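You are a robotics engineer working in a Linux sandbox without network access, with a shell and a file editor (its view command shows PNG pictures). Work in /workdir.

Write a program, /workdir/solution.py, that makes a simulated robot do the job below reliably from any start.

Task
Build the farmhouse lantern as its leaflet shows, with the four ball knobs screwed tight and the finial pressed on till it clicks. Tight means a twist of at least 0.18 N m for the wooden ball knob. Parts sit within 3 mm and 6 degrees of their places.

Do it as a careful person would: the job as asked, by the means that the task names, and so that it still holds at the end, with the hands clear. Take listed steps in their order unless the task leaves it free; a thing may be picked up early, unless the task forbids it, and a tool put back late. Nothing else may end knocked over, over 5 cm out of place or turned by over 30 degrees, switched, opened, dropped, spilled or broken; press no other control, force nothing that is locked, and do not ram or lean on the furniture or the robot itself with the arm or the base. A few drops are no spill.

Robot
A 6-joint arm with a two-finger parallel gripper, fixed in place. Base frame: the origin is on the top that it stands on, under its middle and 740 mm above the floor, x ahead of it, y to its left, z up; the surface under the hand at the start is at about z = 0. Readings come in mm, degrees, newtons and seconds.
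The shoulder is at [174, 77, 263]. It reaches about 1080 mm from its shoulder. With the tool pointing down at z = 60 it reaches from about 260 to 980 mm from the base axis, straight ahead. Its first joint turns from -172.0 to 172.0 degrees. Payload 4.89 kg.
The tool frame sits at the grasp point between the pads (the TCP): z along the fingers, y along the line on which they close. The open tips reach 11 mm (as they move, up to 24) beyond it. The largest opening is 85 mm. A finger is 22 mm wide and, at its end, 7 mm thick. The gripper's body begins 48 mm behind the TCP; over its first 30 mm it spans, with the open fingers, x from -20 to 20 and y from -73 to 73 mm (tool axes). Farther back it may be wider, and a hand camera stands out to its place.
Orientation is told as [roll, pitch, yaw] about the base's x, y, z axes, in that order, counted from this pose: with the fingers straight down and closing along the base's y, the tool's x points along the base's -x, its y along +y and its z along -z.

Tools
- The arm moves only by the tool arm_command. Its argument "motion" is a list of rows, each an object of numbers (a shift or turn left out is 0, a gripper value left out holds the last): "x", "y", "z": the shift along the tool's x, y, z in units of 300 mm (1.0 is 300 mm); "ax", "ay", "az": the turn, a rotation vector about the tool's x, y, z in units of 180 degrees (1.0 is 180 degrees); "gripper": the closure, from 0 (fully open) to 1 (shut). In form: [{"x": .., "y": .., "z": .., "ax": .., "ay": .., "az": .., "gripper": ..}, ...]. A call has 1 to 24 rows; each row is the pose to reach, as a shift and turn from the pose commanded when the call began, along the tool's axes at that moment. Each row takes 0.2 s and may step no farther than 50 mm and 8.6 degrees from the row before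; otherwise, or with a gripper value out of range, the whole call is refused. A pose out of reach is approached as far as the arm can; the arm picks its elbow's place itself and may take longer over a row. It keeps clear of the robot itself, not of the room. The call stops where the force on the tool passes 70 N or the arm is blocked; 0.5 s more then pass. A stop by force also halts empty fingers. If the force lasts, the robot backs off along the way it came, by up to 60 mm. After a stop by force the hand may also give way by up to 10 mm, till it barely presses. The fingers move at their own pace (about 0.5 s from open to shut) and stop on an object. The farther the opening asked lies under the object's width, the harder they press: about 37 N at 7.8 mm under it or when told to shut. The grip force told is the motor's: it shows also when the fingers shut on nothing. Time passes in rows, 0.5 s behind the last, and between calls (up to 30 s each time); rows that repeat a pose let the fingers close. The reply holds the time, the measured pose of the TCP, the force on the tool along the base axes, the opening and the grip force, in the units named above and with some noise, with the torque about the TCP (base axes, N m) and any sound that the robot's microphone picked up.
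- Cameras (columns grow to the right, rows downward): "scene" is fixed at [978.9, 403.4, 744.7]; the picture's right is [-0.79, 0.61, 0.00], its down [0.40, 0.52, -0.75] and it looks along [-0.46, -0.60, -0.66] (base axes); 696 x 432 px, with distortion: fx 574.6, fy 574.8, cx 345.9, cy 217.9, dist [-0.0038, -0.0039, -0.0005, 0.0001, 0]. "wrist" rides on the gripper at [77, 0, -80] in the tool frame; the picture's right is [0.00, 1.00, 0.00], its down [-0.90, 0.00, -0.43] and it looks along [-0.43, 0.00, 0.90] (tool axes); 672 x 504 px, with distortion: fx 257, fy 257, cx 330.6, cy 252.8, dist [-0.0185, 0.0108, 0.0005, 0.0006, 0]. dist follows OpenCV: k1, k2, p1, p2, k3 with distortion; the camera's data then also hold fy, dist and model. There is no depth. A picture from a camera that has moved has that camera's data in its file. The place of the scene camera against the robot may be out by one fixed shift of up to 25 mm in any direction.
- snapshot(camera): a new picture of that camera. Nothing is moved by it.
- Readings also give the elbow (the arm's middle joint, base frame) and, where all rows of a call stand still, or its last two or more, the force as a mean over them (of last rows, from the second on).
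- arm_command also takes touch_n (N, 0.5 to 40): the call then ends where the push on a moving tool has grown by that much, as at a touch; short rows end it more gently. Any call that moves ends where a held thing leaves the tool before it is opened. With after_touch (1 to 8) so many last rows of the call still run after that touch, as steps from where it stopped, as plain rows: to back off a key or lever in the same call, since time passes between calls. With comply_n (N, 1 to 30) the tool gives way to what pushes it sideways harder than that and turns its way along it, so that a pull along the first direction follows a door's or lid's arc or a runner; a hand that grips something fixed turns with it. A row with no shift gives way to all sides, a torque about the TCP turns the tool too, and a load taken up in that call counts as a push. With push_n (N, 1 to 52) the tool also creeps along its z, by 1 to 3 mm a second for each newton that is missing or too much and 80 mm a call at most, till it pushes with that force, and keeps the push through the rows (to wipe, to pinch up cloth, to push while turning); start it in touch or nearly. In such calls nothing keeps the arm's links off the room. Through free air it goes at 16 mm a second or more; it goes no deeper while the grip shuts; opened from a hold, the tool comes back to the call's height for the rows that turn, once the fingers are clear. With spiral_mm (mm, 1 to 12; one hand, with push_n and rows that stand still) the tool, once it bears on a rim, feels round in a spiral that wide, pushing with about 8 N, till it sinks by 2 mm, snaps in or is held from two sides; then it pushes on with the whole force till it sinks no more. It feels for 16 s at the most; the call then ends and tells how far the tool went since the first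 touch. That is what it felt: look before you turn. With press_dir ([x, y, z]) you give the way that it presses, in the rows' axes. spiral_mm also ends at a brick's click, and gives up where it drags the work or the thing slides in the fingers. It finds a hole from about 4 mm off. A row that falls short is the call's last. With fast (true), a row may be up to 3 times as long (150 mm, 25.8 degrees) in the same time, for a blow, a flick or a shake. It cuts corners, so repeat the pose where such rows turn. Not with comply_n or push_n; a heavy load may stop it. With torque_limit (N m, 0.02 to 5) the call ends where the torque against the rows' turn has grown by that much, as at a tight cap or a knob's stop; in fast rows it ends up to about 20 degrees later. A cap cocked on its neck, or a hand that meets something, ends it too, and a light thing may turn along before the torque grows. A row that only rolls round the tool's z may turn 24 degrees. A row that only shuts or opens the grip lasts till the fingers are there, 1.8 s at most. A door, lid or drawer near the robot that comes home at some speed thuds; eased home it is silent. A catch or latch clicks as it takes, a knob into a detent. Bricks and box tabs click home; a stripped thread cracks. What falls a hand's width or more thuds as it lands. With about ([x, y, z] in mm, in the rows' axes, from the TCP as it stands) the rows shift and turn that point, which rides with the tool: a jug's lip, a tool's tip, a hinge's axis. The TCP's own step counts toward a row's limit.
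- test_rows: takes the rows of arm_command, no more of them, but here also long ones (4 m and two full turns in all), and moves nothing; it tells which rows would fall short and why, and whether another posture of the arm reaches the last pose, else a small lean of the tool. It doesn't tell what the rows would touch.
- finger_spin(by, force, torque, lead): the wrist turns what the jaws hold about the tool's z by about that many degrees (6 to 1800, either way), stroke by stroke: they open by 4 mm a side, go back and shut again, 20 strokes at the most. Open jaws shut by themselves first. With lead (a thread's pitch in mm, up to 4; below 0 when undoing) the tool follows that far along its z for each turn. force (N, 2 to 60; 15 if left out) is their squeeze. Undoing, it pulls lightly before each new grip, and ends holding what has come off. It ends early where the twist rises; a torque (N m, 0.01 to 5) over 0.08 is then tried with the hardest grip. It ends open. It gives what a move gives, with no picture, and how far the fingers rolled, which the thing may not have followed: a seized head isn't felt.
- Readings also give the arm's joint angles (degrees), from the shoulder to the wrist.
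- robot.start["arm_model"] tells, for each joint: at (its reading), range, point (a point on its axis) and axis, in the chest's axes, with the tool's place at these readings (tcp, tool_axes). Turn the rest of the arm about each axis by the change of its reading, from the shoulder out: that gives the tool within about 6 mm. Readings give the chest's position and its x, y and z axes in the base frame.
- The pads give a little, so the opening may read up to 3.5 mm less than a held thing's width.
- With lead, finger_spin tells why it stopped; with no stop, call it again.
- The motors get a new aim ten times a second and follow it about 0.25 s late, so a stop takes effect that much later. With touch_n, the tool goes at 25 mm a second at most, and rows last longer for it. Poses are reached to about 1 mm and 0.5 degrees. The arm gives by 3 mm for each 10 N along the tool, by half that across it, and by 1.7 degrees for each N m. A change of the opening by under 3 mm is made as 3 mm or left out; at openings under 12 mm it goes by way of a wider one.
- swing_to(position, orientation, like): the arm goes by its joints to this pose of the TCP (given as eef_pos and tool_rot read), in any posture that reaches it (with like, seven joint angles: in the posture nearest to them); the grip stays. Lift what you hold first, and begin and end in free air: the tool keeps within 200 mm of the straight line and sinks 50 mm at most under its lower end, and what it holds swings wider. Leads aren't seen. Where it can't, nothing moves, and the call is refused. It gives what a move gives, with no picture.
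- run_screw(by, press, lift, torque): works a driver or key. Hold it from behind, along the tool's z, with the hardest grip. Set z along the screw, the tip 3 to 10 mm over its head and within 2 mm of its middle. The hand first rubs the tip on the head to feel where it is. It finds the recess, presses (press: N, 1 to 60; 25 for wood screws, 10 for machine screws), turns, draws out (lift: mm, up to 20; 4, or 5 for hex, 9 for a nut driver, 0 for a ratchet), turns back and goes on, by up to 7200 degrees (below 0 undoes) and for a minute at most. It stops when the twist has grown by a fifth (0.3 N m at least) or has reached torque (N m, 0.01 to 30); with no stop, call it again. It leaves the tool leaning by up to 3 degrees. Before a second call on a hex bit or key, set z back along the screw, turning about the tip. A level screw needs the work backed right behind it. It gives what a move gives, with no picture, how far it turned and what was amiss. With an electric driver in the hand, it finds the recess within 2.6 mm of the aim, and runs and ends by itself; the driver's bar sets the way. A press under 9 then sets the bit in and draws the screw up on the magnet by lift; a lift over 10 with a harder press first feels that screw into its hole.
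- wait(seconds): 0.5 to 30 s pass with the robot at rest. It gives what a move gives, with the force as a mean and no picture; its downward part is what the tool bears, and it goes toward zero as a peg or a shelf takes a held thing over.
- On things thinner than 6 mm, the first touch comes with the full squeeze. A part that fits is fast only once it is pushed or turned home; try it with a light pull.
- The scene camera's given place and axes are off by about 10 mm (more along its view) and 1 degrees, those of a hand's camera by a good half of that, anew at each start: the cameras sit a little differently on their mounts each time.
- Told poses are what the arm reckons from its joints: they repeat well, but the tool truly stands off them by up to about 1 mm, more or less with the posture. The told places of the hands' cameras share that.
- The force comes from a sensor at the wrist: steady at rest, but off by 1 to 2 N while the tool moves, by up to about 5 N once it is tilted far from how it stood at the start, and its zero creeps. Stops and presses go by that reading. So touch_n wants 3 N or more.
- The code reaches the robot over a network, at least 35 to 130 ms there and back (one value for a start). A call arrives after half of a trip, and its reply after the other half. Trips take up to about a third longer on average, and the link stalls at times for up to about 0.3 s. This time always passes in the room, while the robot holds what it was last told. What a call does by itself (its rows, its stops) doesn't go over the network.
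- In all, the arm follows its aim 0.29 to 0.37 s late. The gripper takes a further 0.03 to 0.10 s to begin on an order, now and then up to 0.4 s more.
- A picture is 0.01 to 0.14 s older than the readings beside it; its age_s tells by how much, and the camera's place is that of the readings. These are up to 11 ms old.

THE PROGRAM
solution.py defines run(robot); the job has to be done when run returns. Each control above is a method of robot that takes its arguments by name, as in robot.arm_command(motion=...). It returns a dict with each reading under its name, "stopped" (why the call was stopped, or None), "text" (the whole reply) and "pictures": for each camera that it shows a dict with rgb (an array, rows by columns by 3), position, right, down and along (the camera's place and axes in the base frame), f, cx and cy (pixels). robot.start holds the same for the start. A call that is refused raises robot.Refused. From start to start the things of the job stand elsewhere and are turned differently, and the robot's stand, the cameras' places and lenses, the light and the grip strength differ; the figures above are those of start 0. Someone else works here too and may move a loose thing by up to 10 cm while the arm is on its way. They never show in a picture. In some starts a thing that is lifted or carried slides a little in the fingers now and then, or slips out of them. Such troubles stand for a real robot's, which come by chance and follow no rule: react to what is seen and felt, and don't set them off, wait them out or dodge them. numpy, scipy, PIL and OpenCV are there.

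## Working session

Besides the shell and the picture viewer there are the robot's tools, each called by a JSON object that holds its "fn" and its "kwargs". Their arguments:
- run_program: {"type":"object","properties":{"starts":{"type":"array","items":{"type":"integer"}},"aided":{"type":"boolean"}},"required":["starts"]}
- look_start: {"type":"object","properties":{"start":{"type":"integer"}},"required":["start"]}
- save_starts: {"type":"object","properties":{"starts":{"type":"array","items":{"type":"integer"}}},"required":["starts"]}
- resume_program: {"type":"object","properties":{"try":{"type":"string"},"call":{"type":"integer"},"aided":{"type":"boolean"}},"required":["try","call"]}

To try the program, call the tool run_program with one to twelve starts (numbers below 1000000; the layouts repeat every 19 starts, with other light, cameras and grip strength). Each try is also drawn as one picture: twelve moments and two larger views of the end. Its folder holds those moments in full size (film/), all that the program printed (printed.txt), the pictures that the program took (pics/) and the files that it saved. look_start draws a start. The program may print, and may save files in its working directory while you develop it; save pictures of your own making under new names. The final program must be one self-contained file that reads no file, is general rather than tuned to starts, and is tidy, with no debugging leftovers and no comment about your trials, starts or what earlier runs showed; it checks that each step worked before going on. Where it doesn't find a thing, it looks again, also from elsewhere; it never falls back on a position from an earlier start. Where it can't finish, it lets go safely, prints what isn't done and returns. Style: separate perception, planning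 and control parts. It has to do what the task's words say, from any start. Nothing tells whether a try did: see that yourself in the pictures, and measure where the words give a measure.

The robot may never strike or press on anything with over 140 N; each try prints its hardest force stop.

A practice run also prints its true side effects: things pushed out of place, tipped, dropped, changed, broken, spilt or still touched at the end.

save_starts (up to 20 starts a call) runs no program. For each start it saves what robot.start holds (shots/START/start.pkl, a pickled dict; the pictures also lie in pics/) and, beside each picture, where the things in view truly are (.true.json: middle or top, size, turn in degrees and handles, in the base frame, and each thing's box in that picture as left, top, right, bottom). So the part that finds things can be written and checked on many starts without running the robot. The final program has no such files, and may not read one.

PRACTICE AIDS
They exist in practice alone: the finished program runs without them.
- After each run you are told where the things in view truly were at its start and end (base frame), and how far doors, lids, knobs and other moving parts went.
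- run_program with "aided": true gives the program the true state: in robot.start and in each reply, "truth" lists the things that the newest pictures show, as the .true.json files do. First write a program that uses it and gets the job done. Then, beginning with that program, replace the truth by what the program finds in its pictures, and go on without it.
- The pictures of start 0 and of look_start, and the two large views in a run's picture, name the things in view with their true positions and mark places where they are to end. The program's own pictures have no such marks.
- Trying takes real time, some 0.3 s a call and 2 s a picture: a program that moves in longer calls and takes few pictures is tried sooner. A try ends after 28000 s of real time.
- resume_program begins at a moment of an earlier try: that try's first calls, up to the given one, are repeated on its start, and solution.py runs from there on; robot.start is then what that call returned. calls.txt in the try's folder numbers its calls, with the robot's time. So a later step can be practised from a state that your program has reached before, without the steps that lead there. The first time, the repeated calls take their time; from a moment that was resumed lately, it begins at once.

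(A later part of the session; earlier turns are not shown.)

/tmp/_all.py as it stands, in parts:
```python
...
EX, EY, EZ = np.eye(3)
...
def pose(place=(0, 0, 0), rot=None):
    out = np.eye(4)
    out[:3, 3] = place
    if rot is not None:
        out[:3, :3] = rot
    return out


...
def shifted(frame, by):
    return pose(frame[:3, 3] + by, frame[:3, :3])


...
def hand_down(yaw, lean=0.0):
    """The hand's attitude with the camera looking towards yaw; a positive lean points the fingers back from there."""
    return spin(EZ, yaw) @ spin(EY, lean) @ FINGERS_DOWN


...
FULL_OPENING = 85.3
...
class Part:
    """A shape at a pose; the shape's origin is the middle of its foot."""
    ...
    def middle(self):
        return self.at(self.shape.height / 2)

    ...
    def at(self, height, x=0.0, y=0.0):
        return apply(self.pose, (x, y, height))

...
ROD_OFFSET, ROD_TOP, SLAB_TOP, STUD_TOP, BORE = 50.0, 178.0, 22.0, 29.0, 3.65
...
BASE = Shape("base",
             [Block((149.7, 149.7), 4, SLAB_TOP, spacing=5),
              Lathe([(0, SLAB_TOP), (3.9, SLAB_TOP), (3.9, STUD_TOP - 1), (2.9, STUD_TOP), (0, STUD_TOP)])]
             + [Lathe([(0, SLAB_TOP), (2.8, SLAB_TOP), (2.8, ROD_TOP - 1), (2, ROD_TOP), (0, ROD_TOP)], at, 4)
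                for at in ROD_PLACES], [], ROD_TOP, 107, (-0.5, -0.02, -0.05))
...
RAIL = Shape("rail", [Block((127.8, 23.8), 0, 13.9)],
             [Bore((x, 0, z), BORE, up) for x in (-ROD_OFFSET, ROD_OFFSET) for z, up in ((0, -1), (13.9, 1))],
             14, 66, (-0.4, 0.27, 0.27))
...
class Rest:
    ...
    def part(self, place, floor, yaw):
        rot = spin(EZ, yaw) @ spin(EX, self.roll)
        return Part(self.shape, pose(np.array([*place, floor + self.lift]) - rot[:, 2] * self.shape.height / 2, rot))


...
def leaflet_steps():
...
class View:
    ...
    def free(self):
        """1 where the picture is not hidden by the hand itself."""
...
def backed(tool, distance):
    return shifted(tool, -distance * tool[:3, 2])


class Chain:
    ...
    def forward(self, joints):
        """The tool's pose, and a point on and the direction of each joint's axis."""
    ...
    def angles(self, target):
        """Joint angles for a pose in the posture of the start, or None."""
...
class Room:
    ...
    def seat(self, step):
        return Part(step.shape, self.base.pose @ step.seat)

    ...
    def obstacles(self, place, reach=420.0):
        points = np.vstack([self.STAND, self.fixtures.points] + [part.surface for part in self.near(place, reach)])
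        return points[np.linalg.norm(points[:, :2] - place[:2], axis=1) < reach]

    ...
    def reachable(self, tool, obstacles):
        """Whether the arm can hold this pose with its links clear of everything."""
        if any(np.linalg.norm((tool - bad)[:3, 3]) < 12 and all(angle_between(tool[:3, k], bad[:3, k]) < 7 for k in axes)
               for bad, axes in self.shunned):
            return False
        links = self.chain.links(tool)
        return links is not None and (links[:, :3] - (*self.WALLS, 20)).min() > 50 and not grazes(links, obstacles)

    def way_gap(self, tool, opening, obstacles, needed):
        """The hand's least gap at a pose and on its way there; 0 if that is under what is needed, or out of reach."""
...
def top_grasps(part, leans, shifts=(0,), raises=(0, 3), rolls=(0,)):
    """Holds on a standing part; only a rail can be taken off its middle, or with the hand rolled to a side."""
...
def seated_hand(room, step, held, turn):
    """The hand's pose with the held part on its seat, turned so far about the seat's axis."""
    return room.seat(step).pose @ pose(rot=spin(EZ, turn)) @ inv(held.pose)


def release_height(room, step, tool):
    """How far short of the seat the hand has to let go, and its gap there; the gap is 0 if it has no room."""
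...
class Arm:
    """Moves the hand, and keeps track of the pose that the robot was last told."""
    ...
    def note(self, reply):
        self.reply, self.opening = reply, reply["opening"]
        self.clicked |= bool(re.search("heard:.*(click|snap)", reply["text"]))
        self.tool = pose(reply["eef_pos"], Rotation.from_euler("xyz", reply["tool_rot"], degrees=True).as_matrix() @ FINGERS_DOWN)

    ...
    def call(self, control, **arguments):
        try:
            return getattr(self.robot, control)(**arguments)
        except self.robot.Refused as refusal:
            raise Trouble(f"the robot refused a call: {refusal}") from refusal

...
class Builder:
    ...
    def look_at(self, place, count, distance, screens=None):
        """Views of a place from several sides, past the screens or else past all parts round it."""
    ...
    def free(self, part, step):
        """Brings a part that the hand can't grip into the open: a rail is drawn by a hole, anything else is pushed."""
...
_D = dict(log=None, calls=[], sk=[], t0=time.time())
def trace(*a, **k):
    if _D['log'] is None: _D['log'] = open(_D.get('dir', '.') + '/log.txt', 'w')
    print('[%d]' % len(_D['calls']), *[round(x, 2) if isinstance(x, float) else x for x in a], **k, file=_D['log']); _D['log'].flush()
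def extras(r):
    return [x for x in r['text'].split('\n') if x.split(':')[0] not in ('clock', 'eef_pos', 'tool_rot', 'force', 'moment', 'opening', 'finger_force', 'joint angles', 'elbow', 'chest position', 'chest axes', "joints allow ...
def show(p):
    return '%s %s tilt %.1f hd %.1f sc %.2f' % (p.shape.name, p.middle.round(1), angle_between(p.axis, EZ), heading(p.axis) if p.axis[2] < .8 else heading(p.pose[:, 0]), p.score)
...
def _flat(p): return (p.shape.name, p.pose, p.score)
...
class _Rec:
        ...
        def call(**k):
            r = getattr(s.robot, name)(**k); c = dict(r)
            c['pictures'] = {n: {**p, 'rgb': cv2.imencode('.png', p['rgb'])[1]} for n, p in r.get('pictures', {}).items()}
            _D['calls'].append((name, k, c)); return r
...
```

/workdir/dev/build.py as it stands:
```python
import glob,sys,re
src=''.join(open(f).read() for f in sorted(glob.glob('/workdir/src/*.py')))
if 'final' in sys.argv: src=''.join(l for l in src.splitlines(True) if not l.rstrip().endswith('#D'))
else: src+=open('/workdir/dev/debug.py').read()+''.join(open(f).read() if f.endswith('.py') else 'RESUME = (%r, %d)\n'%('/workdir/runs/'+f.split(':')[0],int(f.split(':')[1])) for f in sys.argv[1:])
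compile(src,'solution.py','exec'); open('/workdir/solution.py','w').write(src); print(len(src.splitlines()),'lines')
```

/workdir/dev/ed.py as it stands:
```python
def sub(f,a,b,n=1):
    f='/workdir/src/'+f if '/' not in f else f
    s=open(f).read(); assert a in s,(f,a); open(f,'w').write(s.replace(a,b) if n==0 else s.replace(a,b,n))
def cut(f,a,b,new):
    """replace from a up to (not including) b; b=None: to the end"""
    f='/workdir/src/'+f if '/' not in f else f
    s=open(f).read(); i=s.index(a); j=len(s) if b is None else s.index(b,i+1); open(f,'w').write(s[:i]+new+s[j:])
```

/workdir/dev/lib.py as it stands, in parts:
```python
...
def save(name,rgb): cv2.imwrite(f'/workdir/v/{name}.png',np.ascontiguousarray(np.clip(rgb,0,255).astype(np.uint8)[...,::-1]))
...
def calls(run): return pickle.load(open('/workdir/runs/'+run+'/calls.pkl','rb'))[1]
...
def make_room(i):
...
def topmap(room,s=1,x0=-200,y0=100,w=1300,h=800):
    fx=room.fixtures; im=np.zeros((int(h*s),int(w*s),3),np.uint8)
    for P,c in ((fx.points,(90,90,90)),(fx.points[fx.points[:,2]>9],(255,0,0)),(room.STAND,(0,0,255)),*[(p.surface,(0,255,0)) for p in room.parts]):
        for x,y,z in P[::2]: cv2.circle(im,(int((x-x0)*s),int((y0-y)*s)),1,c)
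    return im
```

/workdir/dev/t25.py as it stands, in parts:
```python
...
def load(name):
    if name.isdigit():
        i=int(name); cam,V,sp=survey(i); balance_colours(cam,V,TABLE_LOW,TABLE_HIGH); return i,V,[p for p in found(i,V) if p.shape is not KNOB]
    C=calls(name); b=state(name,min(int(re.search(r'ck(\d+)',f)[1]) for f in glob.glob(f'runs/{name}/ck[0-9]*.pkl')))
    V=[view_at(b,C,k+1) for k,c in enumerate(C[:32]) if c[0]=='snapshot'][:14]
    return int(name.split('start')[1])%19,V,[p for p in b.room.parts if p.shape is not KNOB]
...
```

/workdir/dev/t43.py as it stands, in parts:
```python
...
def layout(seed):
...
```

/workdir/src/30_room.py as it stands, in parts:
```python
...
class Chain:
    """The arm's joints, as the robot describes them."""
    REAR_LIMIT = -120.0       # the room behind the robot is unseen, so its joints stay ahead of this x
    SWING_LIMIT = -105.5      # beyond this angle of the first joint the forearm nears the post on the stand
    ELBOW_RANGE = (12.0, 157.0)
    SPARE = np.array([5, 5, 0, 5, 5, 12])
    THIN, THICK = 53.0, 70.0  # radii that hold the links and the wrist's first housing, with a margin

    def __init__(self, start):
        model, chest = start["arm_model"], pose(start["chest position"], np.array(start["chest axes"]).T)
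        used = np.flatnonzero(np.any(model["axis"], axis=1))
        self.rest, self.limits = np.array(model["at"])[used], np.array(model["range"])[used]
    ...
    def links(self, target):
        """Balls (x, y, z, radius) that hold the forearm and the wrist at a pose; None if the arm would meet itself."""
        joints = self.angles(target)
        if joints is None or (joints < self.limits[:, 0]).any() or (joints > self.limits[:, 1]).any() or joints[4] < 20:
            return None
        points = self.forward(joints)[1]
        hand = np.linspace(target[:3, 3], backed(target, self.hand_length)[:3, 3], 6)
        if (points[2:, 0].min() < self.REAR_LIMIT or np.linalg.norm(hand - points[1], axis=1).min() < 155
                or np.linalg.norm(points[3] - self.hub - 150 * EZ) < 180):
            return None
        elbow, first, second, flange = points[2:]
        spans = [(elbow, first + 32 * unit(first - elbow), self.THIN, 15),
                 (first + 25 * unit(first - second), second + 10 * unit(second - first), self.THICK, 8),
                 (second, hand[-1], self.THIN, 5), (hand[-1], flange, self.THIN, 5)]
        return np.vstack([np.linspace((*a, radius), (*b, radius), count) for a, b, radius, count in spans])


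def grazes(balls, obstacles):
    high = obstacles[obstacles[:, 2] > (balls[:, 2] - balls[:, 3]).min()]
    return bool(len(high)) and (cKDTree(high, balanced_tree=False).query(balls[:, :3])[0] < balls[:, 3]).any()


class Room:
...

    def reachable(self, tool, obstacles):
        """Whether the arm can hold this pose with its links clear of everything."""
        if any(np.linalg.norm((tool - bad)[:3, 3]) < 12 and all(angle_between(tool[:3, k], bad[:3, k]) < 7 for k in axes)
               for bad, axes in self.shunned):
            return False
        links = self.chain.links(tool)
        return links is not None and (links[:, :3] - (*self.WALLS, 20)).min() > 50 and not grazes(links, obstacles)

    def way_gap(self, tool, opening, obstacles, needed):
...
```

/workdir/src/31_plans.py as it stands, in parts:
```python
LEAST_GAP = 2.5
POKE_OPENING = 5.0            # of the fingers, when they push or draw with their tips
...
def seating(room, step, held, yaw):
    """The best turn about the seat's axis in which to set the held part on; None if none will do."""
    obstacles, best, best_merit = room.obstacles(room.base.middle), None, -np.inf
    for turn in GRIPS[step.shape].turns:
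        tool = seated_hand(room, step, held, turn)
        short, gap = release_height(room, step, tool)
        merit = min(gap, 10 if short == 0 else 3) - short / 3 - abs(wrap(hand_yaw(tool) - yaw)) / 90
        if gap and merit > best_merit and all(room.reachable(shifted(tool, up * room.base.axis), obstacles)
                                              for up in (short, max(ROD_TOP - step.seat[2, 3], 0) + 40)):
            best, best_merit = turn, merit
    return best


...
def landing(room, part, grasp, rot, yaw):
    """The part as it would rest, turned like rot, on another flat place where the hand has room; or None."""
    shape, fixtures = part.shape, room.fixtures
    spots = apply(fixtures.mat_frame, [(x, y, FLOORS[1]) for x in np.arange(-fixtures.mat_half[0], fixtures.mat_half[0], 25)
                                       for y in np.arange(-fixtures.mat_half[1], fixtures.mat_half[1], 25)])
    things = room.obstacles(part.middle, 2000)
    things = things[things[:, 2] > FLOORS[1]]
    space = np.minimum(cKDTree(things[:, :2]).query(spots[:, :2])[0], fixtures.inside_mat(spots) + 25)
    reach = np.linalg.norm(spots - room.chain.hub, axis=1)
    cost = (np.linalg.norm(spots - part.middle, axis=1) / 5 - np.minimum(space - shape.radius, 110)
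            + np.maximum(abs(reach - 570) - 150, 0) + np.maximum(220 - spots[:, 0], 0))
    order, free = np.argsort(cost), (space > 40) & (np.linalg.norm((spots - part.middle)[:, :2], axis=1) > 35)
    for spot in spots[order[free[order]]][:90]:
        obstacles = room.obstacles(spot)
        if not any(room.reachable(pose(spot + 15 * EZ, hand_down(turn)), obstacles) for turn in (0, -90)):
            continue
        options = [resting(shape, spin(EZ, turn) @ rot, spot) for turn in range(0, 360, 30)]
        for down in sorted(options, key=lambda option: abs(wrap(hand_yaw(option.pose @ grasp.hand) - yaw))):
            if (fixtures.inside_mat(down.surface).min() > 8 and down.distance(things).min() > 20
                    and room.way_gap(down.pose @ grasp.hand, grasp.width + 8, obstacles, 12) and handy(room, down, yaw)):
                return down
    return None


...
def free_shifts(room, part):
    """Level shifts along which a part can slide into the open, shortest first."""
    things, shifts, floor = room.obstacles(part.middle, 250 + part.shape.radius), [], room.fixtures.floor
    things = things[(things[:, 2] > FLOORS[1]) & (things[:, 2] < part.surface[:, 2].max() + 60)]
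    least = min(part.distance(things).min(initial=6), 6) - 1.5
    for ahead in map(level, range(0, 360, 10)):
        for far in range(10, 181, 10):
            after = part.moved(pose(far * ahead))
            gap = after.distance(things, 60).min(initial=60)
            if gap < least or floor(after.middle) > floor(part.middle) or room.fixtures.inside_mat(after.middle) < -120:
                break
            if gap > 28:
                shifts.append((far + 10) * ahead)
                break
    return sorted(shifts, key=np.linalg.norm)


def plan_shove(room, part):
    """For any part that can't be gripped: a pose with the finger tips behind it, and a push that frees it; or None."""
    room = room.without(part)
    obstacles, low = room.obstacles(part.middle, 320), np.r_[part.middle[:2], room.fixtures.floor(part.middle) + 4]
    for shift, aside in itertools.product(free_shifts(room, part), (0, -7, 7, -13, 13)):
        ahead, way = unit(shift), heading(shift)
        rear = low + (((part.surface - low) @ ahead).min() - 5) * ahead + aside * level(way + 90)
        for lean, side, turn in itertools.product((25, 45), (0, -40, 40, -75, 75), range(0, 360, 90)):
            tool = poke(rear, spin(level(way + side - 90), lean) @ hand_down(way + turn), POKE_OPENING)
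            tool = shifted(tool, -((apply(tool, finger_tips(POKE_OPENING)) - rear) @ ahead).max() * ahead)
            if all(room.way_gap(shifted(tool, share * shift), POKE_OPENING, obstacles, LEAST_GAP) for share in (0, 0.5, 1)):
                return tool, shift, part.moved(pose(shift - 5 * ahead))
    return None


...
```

```bash
cd /workdir && export OMP_NUM_THREADS=1 OPENBLAS_NUM_THREADS=1; cat > /tmp/a.py <<'E'
__name__='x'
exec(open('/workdir/dev/t43.py').read())
print([tuple(r.base.middle[:2].round()) for r in rooms])
room=layout(55); print(show(room.base))
steps=leaflet_steps(); room.loose=[]
for k in (8,17):
    room.built=steps[:k]; step=steps[k]; seat=room.seat(step)
    held=Part(step.shape,inv(top_grasps(seat,(0,))[0].hand)); obs=room.obstacles(room.base.middle)
    print(show(seat))
    for turn in range(0,360,60):
        tool=seated_hand(room,step,held,turn)
        for up in (0,max(ROD_TOP - step.seat[2, 3], 0) + 40):
            T=shifted(tool,up*EZ); j=room.chain.angles(T); pts=room.chain.forward(j)[1]
            hand = np.linspace(T[:3, 3], backed(T, room.chain.hand_length)[:3, 3], 6)
            print(turn,up,release_height(room,step,tool),room.reachable(T,obs),j.round(),np.linalg.norm(hand-pts[1],axis=1).min().round(),np.linalg.norm(pts[3]-room.chain.hub-150*EZ).round())
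        break
room=layout(50)
print(*[show(p) for p in room.parts if p.shape in (RAIL,BASE)],sep='\n')
save('a',topmap(room)[::-1][::-1])
E
python /tmp/a.py
```

```text
[(np.float64(479.0), np.float64(-76.0)), (np.float64(430.0), np.float64(-255.0)), (np.float64(418.0), np.float64(-206.0)), (np.float64(456.0), np.float64(-186.0)), (np.float64(437.0), np.float64(-246.0)), (np.float64(429.0), np.float64(-255.0)), (np.float64(494.0), np.float64(-127.0)), (np.float64(419.0), np.float64(-163.0)), (np.float64(434.0), np.float64(-117.0)), (np.float64(431.0), np.float64(-255.0)), (np.float64(428.0), np.float64(-255.0)), (np.float64(380.0), np.float64(-251.0)), (np.float64(423.0), np.float64(-101.0)), (np.float64(443.0), np.float64(-187.0)), (np.float64(367.0), np.float64(-250.0)), (np.float64(432.0), np.float64(-90.0)), (np.float64(430.0), np.float64(-255.0)), (np.float64(483.0), np.float64(-141.0)), (np.float64(429.0), np.float64(-254.0))]
base [366.3 -96.3  94. ] tilt 0.0 hd -94.9 sc 0.80
spindle [320.7 -42.2  95. ] tilt 0.0 hd -94.9 sc 0.00
0 0 (0, np.float64(7.504424605512099)) True [-40. -20. 155. 135.  90.  55.] 231.0 268.0
0 168.0 (0, np.float64(7.504424605512099)) False [-40. -38. 135.  97.  90.  55.] 234.0 423.0
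knob [320.7 -42.2 186. ] tilt 0.0 hd -94.9 sc 0.00
0 0 (0, np.float64(7.722222222222214)) True [-40. -31. 148. 117.  90.  55.] 230.0 324.0
0 52.0 (0, np.float64(7.722222222222214)) False [-40. -36. 142. 106.  90.  55.] 229.0 373.0
base [ 356.3 -235.5   94. ] tilt 0.0 hd 72.6 sc 0.80
rail [ 553.8 -376.4   16. ] tilt 0.0 hd 136.1 sc 0.80
rail [ 601.5 -158.6   16. ] tilt 0.0 hd 174.5 sc 0.80
rail [ 602.4 -219.7   16. ] tilt 0.0 hd -169.7 sc 0.80
rail [ 293.1 -371.    16. ] tilt 0.0 hd 151.7 sc 0.80
rail [ 612.9 -323.4   16. ] tilt 0.0 hd 175.0 sc 0.80
rail [268.  -81.2  21. ] tilt 89.4 hd 151.7 sc 0.80
rail [ 234.8 -247.8   16. ] tilt 0.0 hd 61.7 sc 0.80
rail [ 731.  -163.6   16. ] tilt 0.0 hd -147.3 sc 0.80
```

```bash
cd /workdir && export OMP_NUM_THREADS=1 OPENBLAS_NUM_THREADS=1; cat > /tmp/a.py <<'E'
exec(open('/workdir/dev/lib.py').read())
room=make_room(1); ch=room.chain
print('elbow x for vertical hand at z=300 (rows y, cols x)')
xs=range(260,420,20); print('     ',*['%5d'%x for x in xs])
for y in range(40,-220,-30):
    row=[]
    for x in xs:
        j=ch.angles(pose((x,y,290),hand_down(-45))); p=ch.forward(j)[1]; row.append('%5d'%p[2:,0].min())
    print('%5d'%y,*row)
import re
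for d in sorted(glob.glob('/workdir/runs/030_*')+glob.glob('/workdir/runs/028_*')+glob.glob('/workdir/runs/027_*')):
    C=calls(d.split('/')[-1]); e=[(c[2]['elbow'][0]) for c in C if c and 'elbow' in c[2]]
    print(int(d.split('start')[1])%19, min(e), end='; ')
E
python /tmp/a.py
```

```text
elbow x for vertical hand at z=300 (rows y, cols x)
        260   280   300   320   340   360   380   400
   40  -230  -216  -198  -178  -156  -134  -111   -87
   10  -202  -196  -184  -167  -148  -129  -107   -85
  -20  -167  -169  -162  -150  -135  -118   -98   -78
  -50  -130  -138  -137  -129  -117  -103   -86   -68
  -80   -96  -107  -109  -105   -97   -86   -71   -55
 -110   -66   -78   -83   -81   -76   -66   -54   -41
 -140   -41   -53   -58   -58   -55   -47   -37   -25
 -170   -19   -30   -36   -37   -34   -28   -20   -10
 -200    -2   -11   -16   -17   -15   -10    -3     4
0 -61.0; 1 -31.0; 2 -34.0; 3 -35.1; 4 -31.8; 5 -29.8; 6 -36.9; 7 -73.1; 8 -100.9; 9 -30.0; 10 -30.1; 11 -74.0; 12 -117.0; 13 -36.9; 14 -58.9; 15 -109.9; 16 -35.0; 17 -54.1; 18 -44.9; 0 -59.9; 5 -31.0; 6 -37.0; 7 -71.1; 8 -101.1; 9 -31.0; 10 -31.1; 1 -59.0; 2 -34.0; 3 -35.9; 4 -44.0; 
```

```bash
cd /workdir && cat > /tmp/e.py <<'E'
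exec(open('/workdir/dev/ed.py').read())
sub('30_room.py','''    REAR_LIMIT = -120.0       # the room behind the robot is unseen, so its joints stay ahead of this x
''','')
sub('30_room.py','''        if (points[2:, 0].min() < self.REAR_LIMIT or np.linalg.norm(hand - points[1], axis=1).min() < 155
                or np.linalg.norm(points[3] - self.hub - 150 * EZ) < 180):
''','''        if np.linalg.norm(hand - points[1], axis=1).min() < 155 or np.linalg.norm(points[3] - self.hub - 150 * EZ) < 180:
''')
sub('30_room.py','''    def reachable(self, tool, obstacles):
        """Whether the arm can hold this pose with its links clear of everything."""
''','''    def reachable(self, tool, obstacles, rear_gap=95.0):
        """Whether the arm can hold this pose with its links clear of everything, and so far from the wall behind it."""
''')
sub('30_room.py','''        return links is not None and (links[:, :3] - (*self.WALLS, 20)).min() > 50 and not grazes(links, obstacles)
''','''        return (links is not None and (links[:, :3] - (*self.WALLS, 20) > (rear_gap, 50, 50)).all()
                and not grazes(links, obstacles))

    def accessible(self, place):
        """Whether the arm can bring the hand down upright over a place."""
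        obstacles = self.obstacles(place)
        return any(self.reachable(pose((*place[:2], 25), hand_down(yaw)), obstacles) for yaw in (0, -90))
''')
sub('31_plans.py','''all(room.reachable(shifted(tool, up * room.base.axis), obstacles)
''','''all(room.reachable(shifted(tool, up * room.base.axis), obstacles, rear_gap=72)
''')
sub('31_plans.py','''    for spot in spots[order[free[order]]][:90]:
        obstacles = room.obstacles(spot)
        if not any(room.reachable(pose(spot + 15 * EZ, hand_down(turn)), obstacles) for turn in (0, -90)):
            continue
''','''    for spot in filter(room.accessible, spots[order[free[order]]][:90]):
        obstacles = room.obstacles(spot)
''')
sub('31_plans.py','''            if gap > 28:
''','''            if gap > 28 and room.accessible(after.middle):
''')
sub('31_plans.py','''"""Level shifts along which a part can slide into the open, shortest first."""''','''"""Level shifts along which a part can slide to an open place within reach, shortest first."""''')
E
python /tmp/e.py; export OMP_NUM_THREADS=1 OPENBLAS_NUM_THREADS=1; python dev/t43.py 50 51 & python dev/t43.py 55 56; wait
```

```text
55 27s [366. -96.]
50 30s [ 356. -236.] 13:raNOPLAN(rail [268.  -81.2  21. ] tilt 89.4 hd 151.7 sc 0.80)
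```

```bash
cd /workdir && cat > /tmp/e.py <<'E'
exec(open('/workdir/dev/ed.py').read())
sub('31_plans.py','''        for lean, side, turn in itertools.product((25, 45), (0, -40, 40, -75, 75), range(0, 360, 90)):
''','''        for side, lean, turn in itertools.product((0, -40, 40, -75, 75, -125, 125, 180), (25, 45), range(0, 360, 90)):
''')
sub('31_plans.py','''            if all(room.way_gap(shifted(tool, share * shift), POKE_OPENING, obstacles, LEAST_GAP) for share in (0, 0.5, 1)):
''','''            if (all(room.way_gap(shifted(tool, share * shift), POKE_OPENING, obstacles, LEAST_GAP) for share in (0, 0.5, 1))
                    and room.way_gap(tool, POKE_OPENING, part.surface, LEAST_GAP)):
''')
E
python /tmp/e.py; export OMP_NUM_THREADS=1 OPENBLAS_NUM_THREADS=1; python dev/t43.py 50 51 & python dev/t43.py 47 48; wait; cat dev/t42.py
```

```text
50 36s [ 356. -236.] 13:raSHOVE>
47 62s [ 369. -292.] 13:raTOW> 19:fiSHOVE>
exec(open('/workdir/dev/lib.py').read())
rng=np.random.default_rng(int(sys.argv[2])); steps=leaflet_steps()
kind=sys.argv[1]; shape=byname[kind]; n={'knob':17,'finial':19,'spindle':8,'rail':11,'candle':1}[kind]
ok=0;N=int(sys.argv[3])
for t in range(N):
    i=rng.integers(19); room=make_room(i); room.built=steps[:n]
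    keep=[]
    for s in steps[n+1:]:
        keep+=[p for p in room.loose if p.shape is s.shape and p not in keep][:1]
    room.loose=keep
    while True:
        side=rng.integers(4)*90; yaw=rng.uniform(0,360) if rng.random()<.5 or shape is KNOB else heading(room.base.pose[:,0])+side+90+rng.choice([0,180])
        rot=spin(EZ,yaw)@spin(EY,rng.choice([0,90,132,180]) if shape is KNOB else 0 if shape is RAIL else 90)
        if shape is RAIL: rot=spin(EZ,yaw)
        out=room.base.pose[:3,:3]@level(side); al=np.cross(EZ,out); u=rng.uniform(-70,70)
        c=room.base.at(0)+al*u+out*75; p=resting(shape,rot,np.r_[c[:2],0]); d=-((p.surface-c)@out).min()+rng.uniform(0,6)
        c=c+out*d; c[2]=room.fixtures.floor(c); p=tidied(resting(shape,rot,c)); p.score=.7
        if all(o.distance(p.surface[::7]).min()>0 for o in room.loose) and p.distance(Room.STAND[::3]).min()>0: break
    room.loose.append(p); t0=time.time()
    plan=plan_pick(room,p,steps[n],0)
    if not plan and shape is RAIL: plan=plan_tow(room,p,steps[n],0)
    if not plan:
        t1=time.time(); plan=plan_shove(room,p)
        if plan: print('shove',plan[1],'z',plan[0][:3,2],'%.0fs'%(time.time()-t1),bool(plan_pick(room.without(p),plan[2],steps[n],0)))
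    ok+=bool(plan)
    if not plan or len(sys.argv)>4: print(bool(plan),i,show(p),'u %.0f'%u,'%.1fs'%(time.time()-t0))
print(kind,ok,'of',N)
```

```bash
cd /workdir && export OMP_NUM_THREADS=1 OPENBLAS_NUM_THREADS=1; cat > /tmp/a.py <<'E'
import glob,pickle,re,numpy as np
np.set_printoptions(precision=0,suppress=True)
for d in sorted(glob.glob('/workdir/runs/01[6-9]_*')+glob.glob('/workdir/runs/02[0-8]_*')+glob.glob('/workdir/runs/030_*')):
    try: L=open(d+'/log.txt').read()
    except: continue
    ks=[int(k) for k in re.findall(r'\[(\d+)\] TROUBLE the \w+ slipped',L)]
    if not ks: continue
    names=re.findall(r'TROUBLE the (\w+) slipped',L)
    C=pickle.load(open(d+'/calls.pkl','rb'))[1]
    ck=sorted(glob.glob(d+'/ck[0-9]*.pkl'))
    if not ck: continue
    base=pickle.load(open(ck[0],'rb'))[1][1][:2,3]
    for k,n in zip(ks,names):
        g=[i for i in range(k-1) if C[i] and C[i][0]=='arm_command' and C[i][1]['motion'][0].get('gripper')==1.0]
        if not g: continue
        g=g[-1]; r=C[k-1][2]; P=[np.array(c[2]['eef_pos']) for c in C[g:k] if c and 'eef_pos' in c[2]]
        print(d[14:],n,'dt %.1f'%(r['clock']-C[g][2]['clock']),'moved %.0f'%np.linalg.norm(P[-1]-P[0]),'to lantern %.0f'%np.linalg.norm(P[-1][:2]-base),'z %.0f'%P[-1][2],re.findall('heard.*',r['text']))
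E
python /tmp/a.py
```

```text
018_start12 roof dt 4.1 moved 239 to lantern 152 z 265 ['heard: thud']
018_start6 roof dt 4.2 moved 266 to lantern 254 z 195 []
021_start22 rail dt 1.5 moved 25 to lantern 146 z 64 []
021_start22 finial dt 6.9 moved 164 to lantern 292 z 66 []
021_start34 spindle dt 5.2 moved 329 to lantern 84 z 293 ['heard: thud']
021_start35 spindle dt 3.4 moved 159 to lantern 168 z 253 ['heard: thud']
021_start35 spindle dt 226.8 moved 183 to lantern 212 z 125 ['heard: thud']
022_start13 spindle dt 1.7 moved 25 to lantern 355 z 122 []
022_start13 roof dt 5.0 moved 361 to lantern 182 z 261 ['heard: thud']
022_start35 spindle dt 4.4 moved 238 to lantern 120 z 294 ['heard: thud']
022_start37 roof dt 3.4 moved 114 to lantern 344 z 159 []
022_start4 roof dt 1.9 moved 27 to lantern 402 z 89 []Traceback (most recent call last):
  File "/tmp/a.py", line 9, in <module>
    C=pickle.load(open(d+'/calls.pkl','rb'))[1]
                  ~~~~^^^^^^^^^^^^^^^^^^^^^
FileNotFoundError: [Errno 2] No such file or directory: '/workdir/runs/023_start40/calls.pkl'
```

```bash
cd /workdir && export OMP_NUM_THREADS=1 OPENBLAS_NUM_THREADS=1; sed -i "s|glob.glob('/workdir/runs/01\[6-9\]_\*')+glob.glob('/workdir/runs/02\[0-8\]_\*')|glob.glob('/workdir/runs/02[4-8]_*')|" /tmp/a.py; sed -i "s|    C=pickle.load(open(d+'/calls.pkl','rb'))\[1\]|    if not glob.glob(d+'/calls.pkl'): continue\n&|" /tmp/a.py; python /tmp/a.py; ls runs/030_start97 | head -8; du -sh runs/030_start97/*  | sort -h | tail -3
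```

```text
024_start62 rail dt 1.8 moved 25 to lantern 291 z 61 []
024_start62 roof dt 4.1 moved 210 to lantern 167 z 260 ['heard: thud']
024_start68 candle dt 4.3 moved 199 to lantern 117 z 263 ['heard: thud']
024_start68 spindle dt 8.9 moved 61 to lantern 204 z 96 []
024_start71 spindle dt 3.4 moved 141 to lantern 219 z 231 []
028_start94 rail dt 4.0 moved 211 to lantern 116 z 235 ['heard: thud']
030_start100 finial dt 3.3 moved 159 to lantern 211 z 181 ['heard: thud']
030_start101 roof dt 3.8 moved 144 to lantern 368 z 157 ['heard: thud']
030_start97 candle dt 2.2 moved 29 to lantern 155 z 104 []
030_start97 rail dt 3.5 moved 199 to lantern 151 z 234 ['heard: thud']
calls.pkl
calls.txt
ck.pkl
ck029.pkl
ck053.pkl
ck117.pkl
ck178.pkl
ck202.pkl
3.2M	runs/030_start97/film
109M	runs/030_start97/pics
110M	runs/030_start97/calls.pkl
```

```bash
cd /workdir; cat > dev/p_drop.py <<'E'

# ---- stress test: lets the part go near the lantern ----
_S = dict(armed=None, first=None, done=set())
_rng = np.random.default_rng(int(time.time() * 1000) % 1000000)
SEARCH_PLACES = []
_insert, _send, _do = Builder.insert, Arm.send, Builder.do_step
def _ins(self, step):
    n = len(self.room.built)
    if _S['first'] is None: _S['first'] = FIRST(self)
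    if n >= _S['first'] and n not in _S['done'] and (n == _S['first'] or _rng.random() < 0.6):
        _S['armed'] = (self.room.base.middle, _rng.uniform(55, 125), self.width)
    _S['done'].add(n)
    try: return _insert(self, step)
    finally: _S['armed'] = None
def _snd(self, poses, opening=None, **options):
    if _S['armed'] and not options:
        mid, far, width = _S['armed']
        d = [np.linalg.norm(p[:2, 3] - mid[:2]) for p in poses]
        k = next((i for i in range(len(poses)) if d[i] < far), len(poses) - 1 if len(poses) < 22 else None)
        if k is not None:
            _S['armed'] = None
            poses = (list(poses) + [poses[-1]] * 3)[:k + 2]
            rows = self.rows(poses); rows[k]['gripper'] = float(np.clip((FULL_OPENING - width - 10) / 86, 0, 1))
            self.note(self.call('arm_command', motion=rows)); self.aim = poses[-1]
            trace('DROP at', d[k], self.tool[:3, 3], extras(self.reply)); print('DROP %.0f' % d[k])
            _send(self, [self.aim] * 2, 0)
            return 'the held thing left the tool'
    return _send(self, poses, opening, **options)
Builder.insert, Arm.send = _ins, _snd
_find = Builder.find
def _fnd(self, step):
    try: return _find(self, step)
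    except Trouble:
        for far in (150, 230): self.look_at(self.room.base.at(80), 5, far, screens=[])
        pickle.dump((len(self.room.built), _flat(self.room.base), [_flat(p) for p in self.room.loose], self.arm.aim, self.last_place, self.arm.camera.mount, self.room.shunned), open('ck%03d.pkl' % len(_D['calls']), 'wb'))
        raise RuntimeError('lost %s at %d' % (step.shape.name, len(self.room.built)))
Builder.find = _fnd
def FIRST(b): return int(_rng.choice([0, 1, 2, 4, 6, 6, 8, 10, 12, 14]))
E
python dev/build.py dev/p_drop.py
```

```text
2246 lines
```

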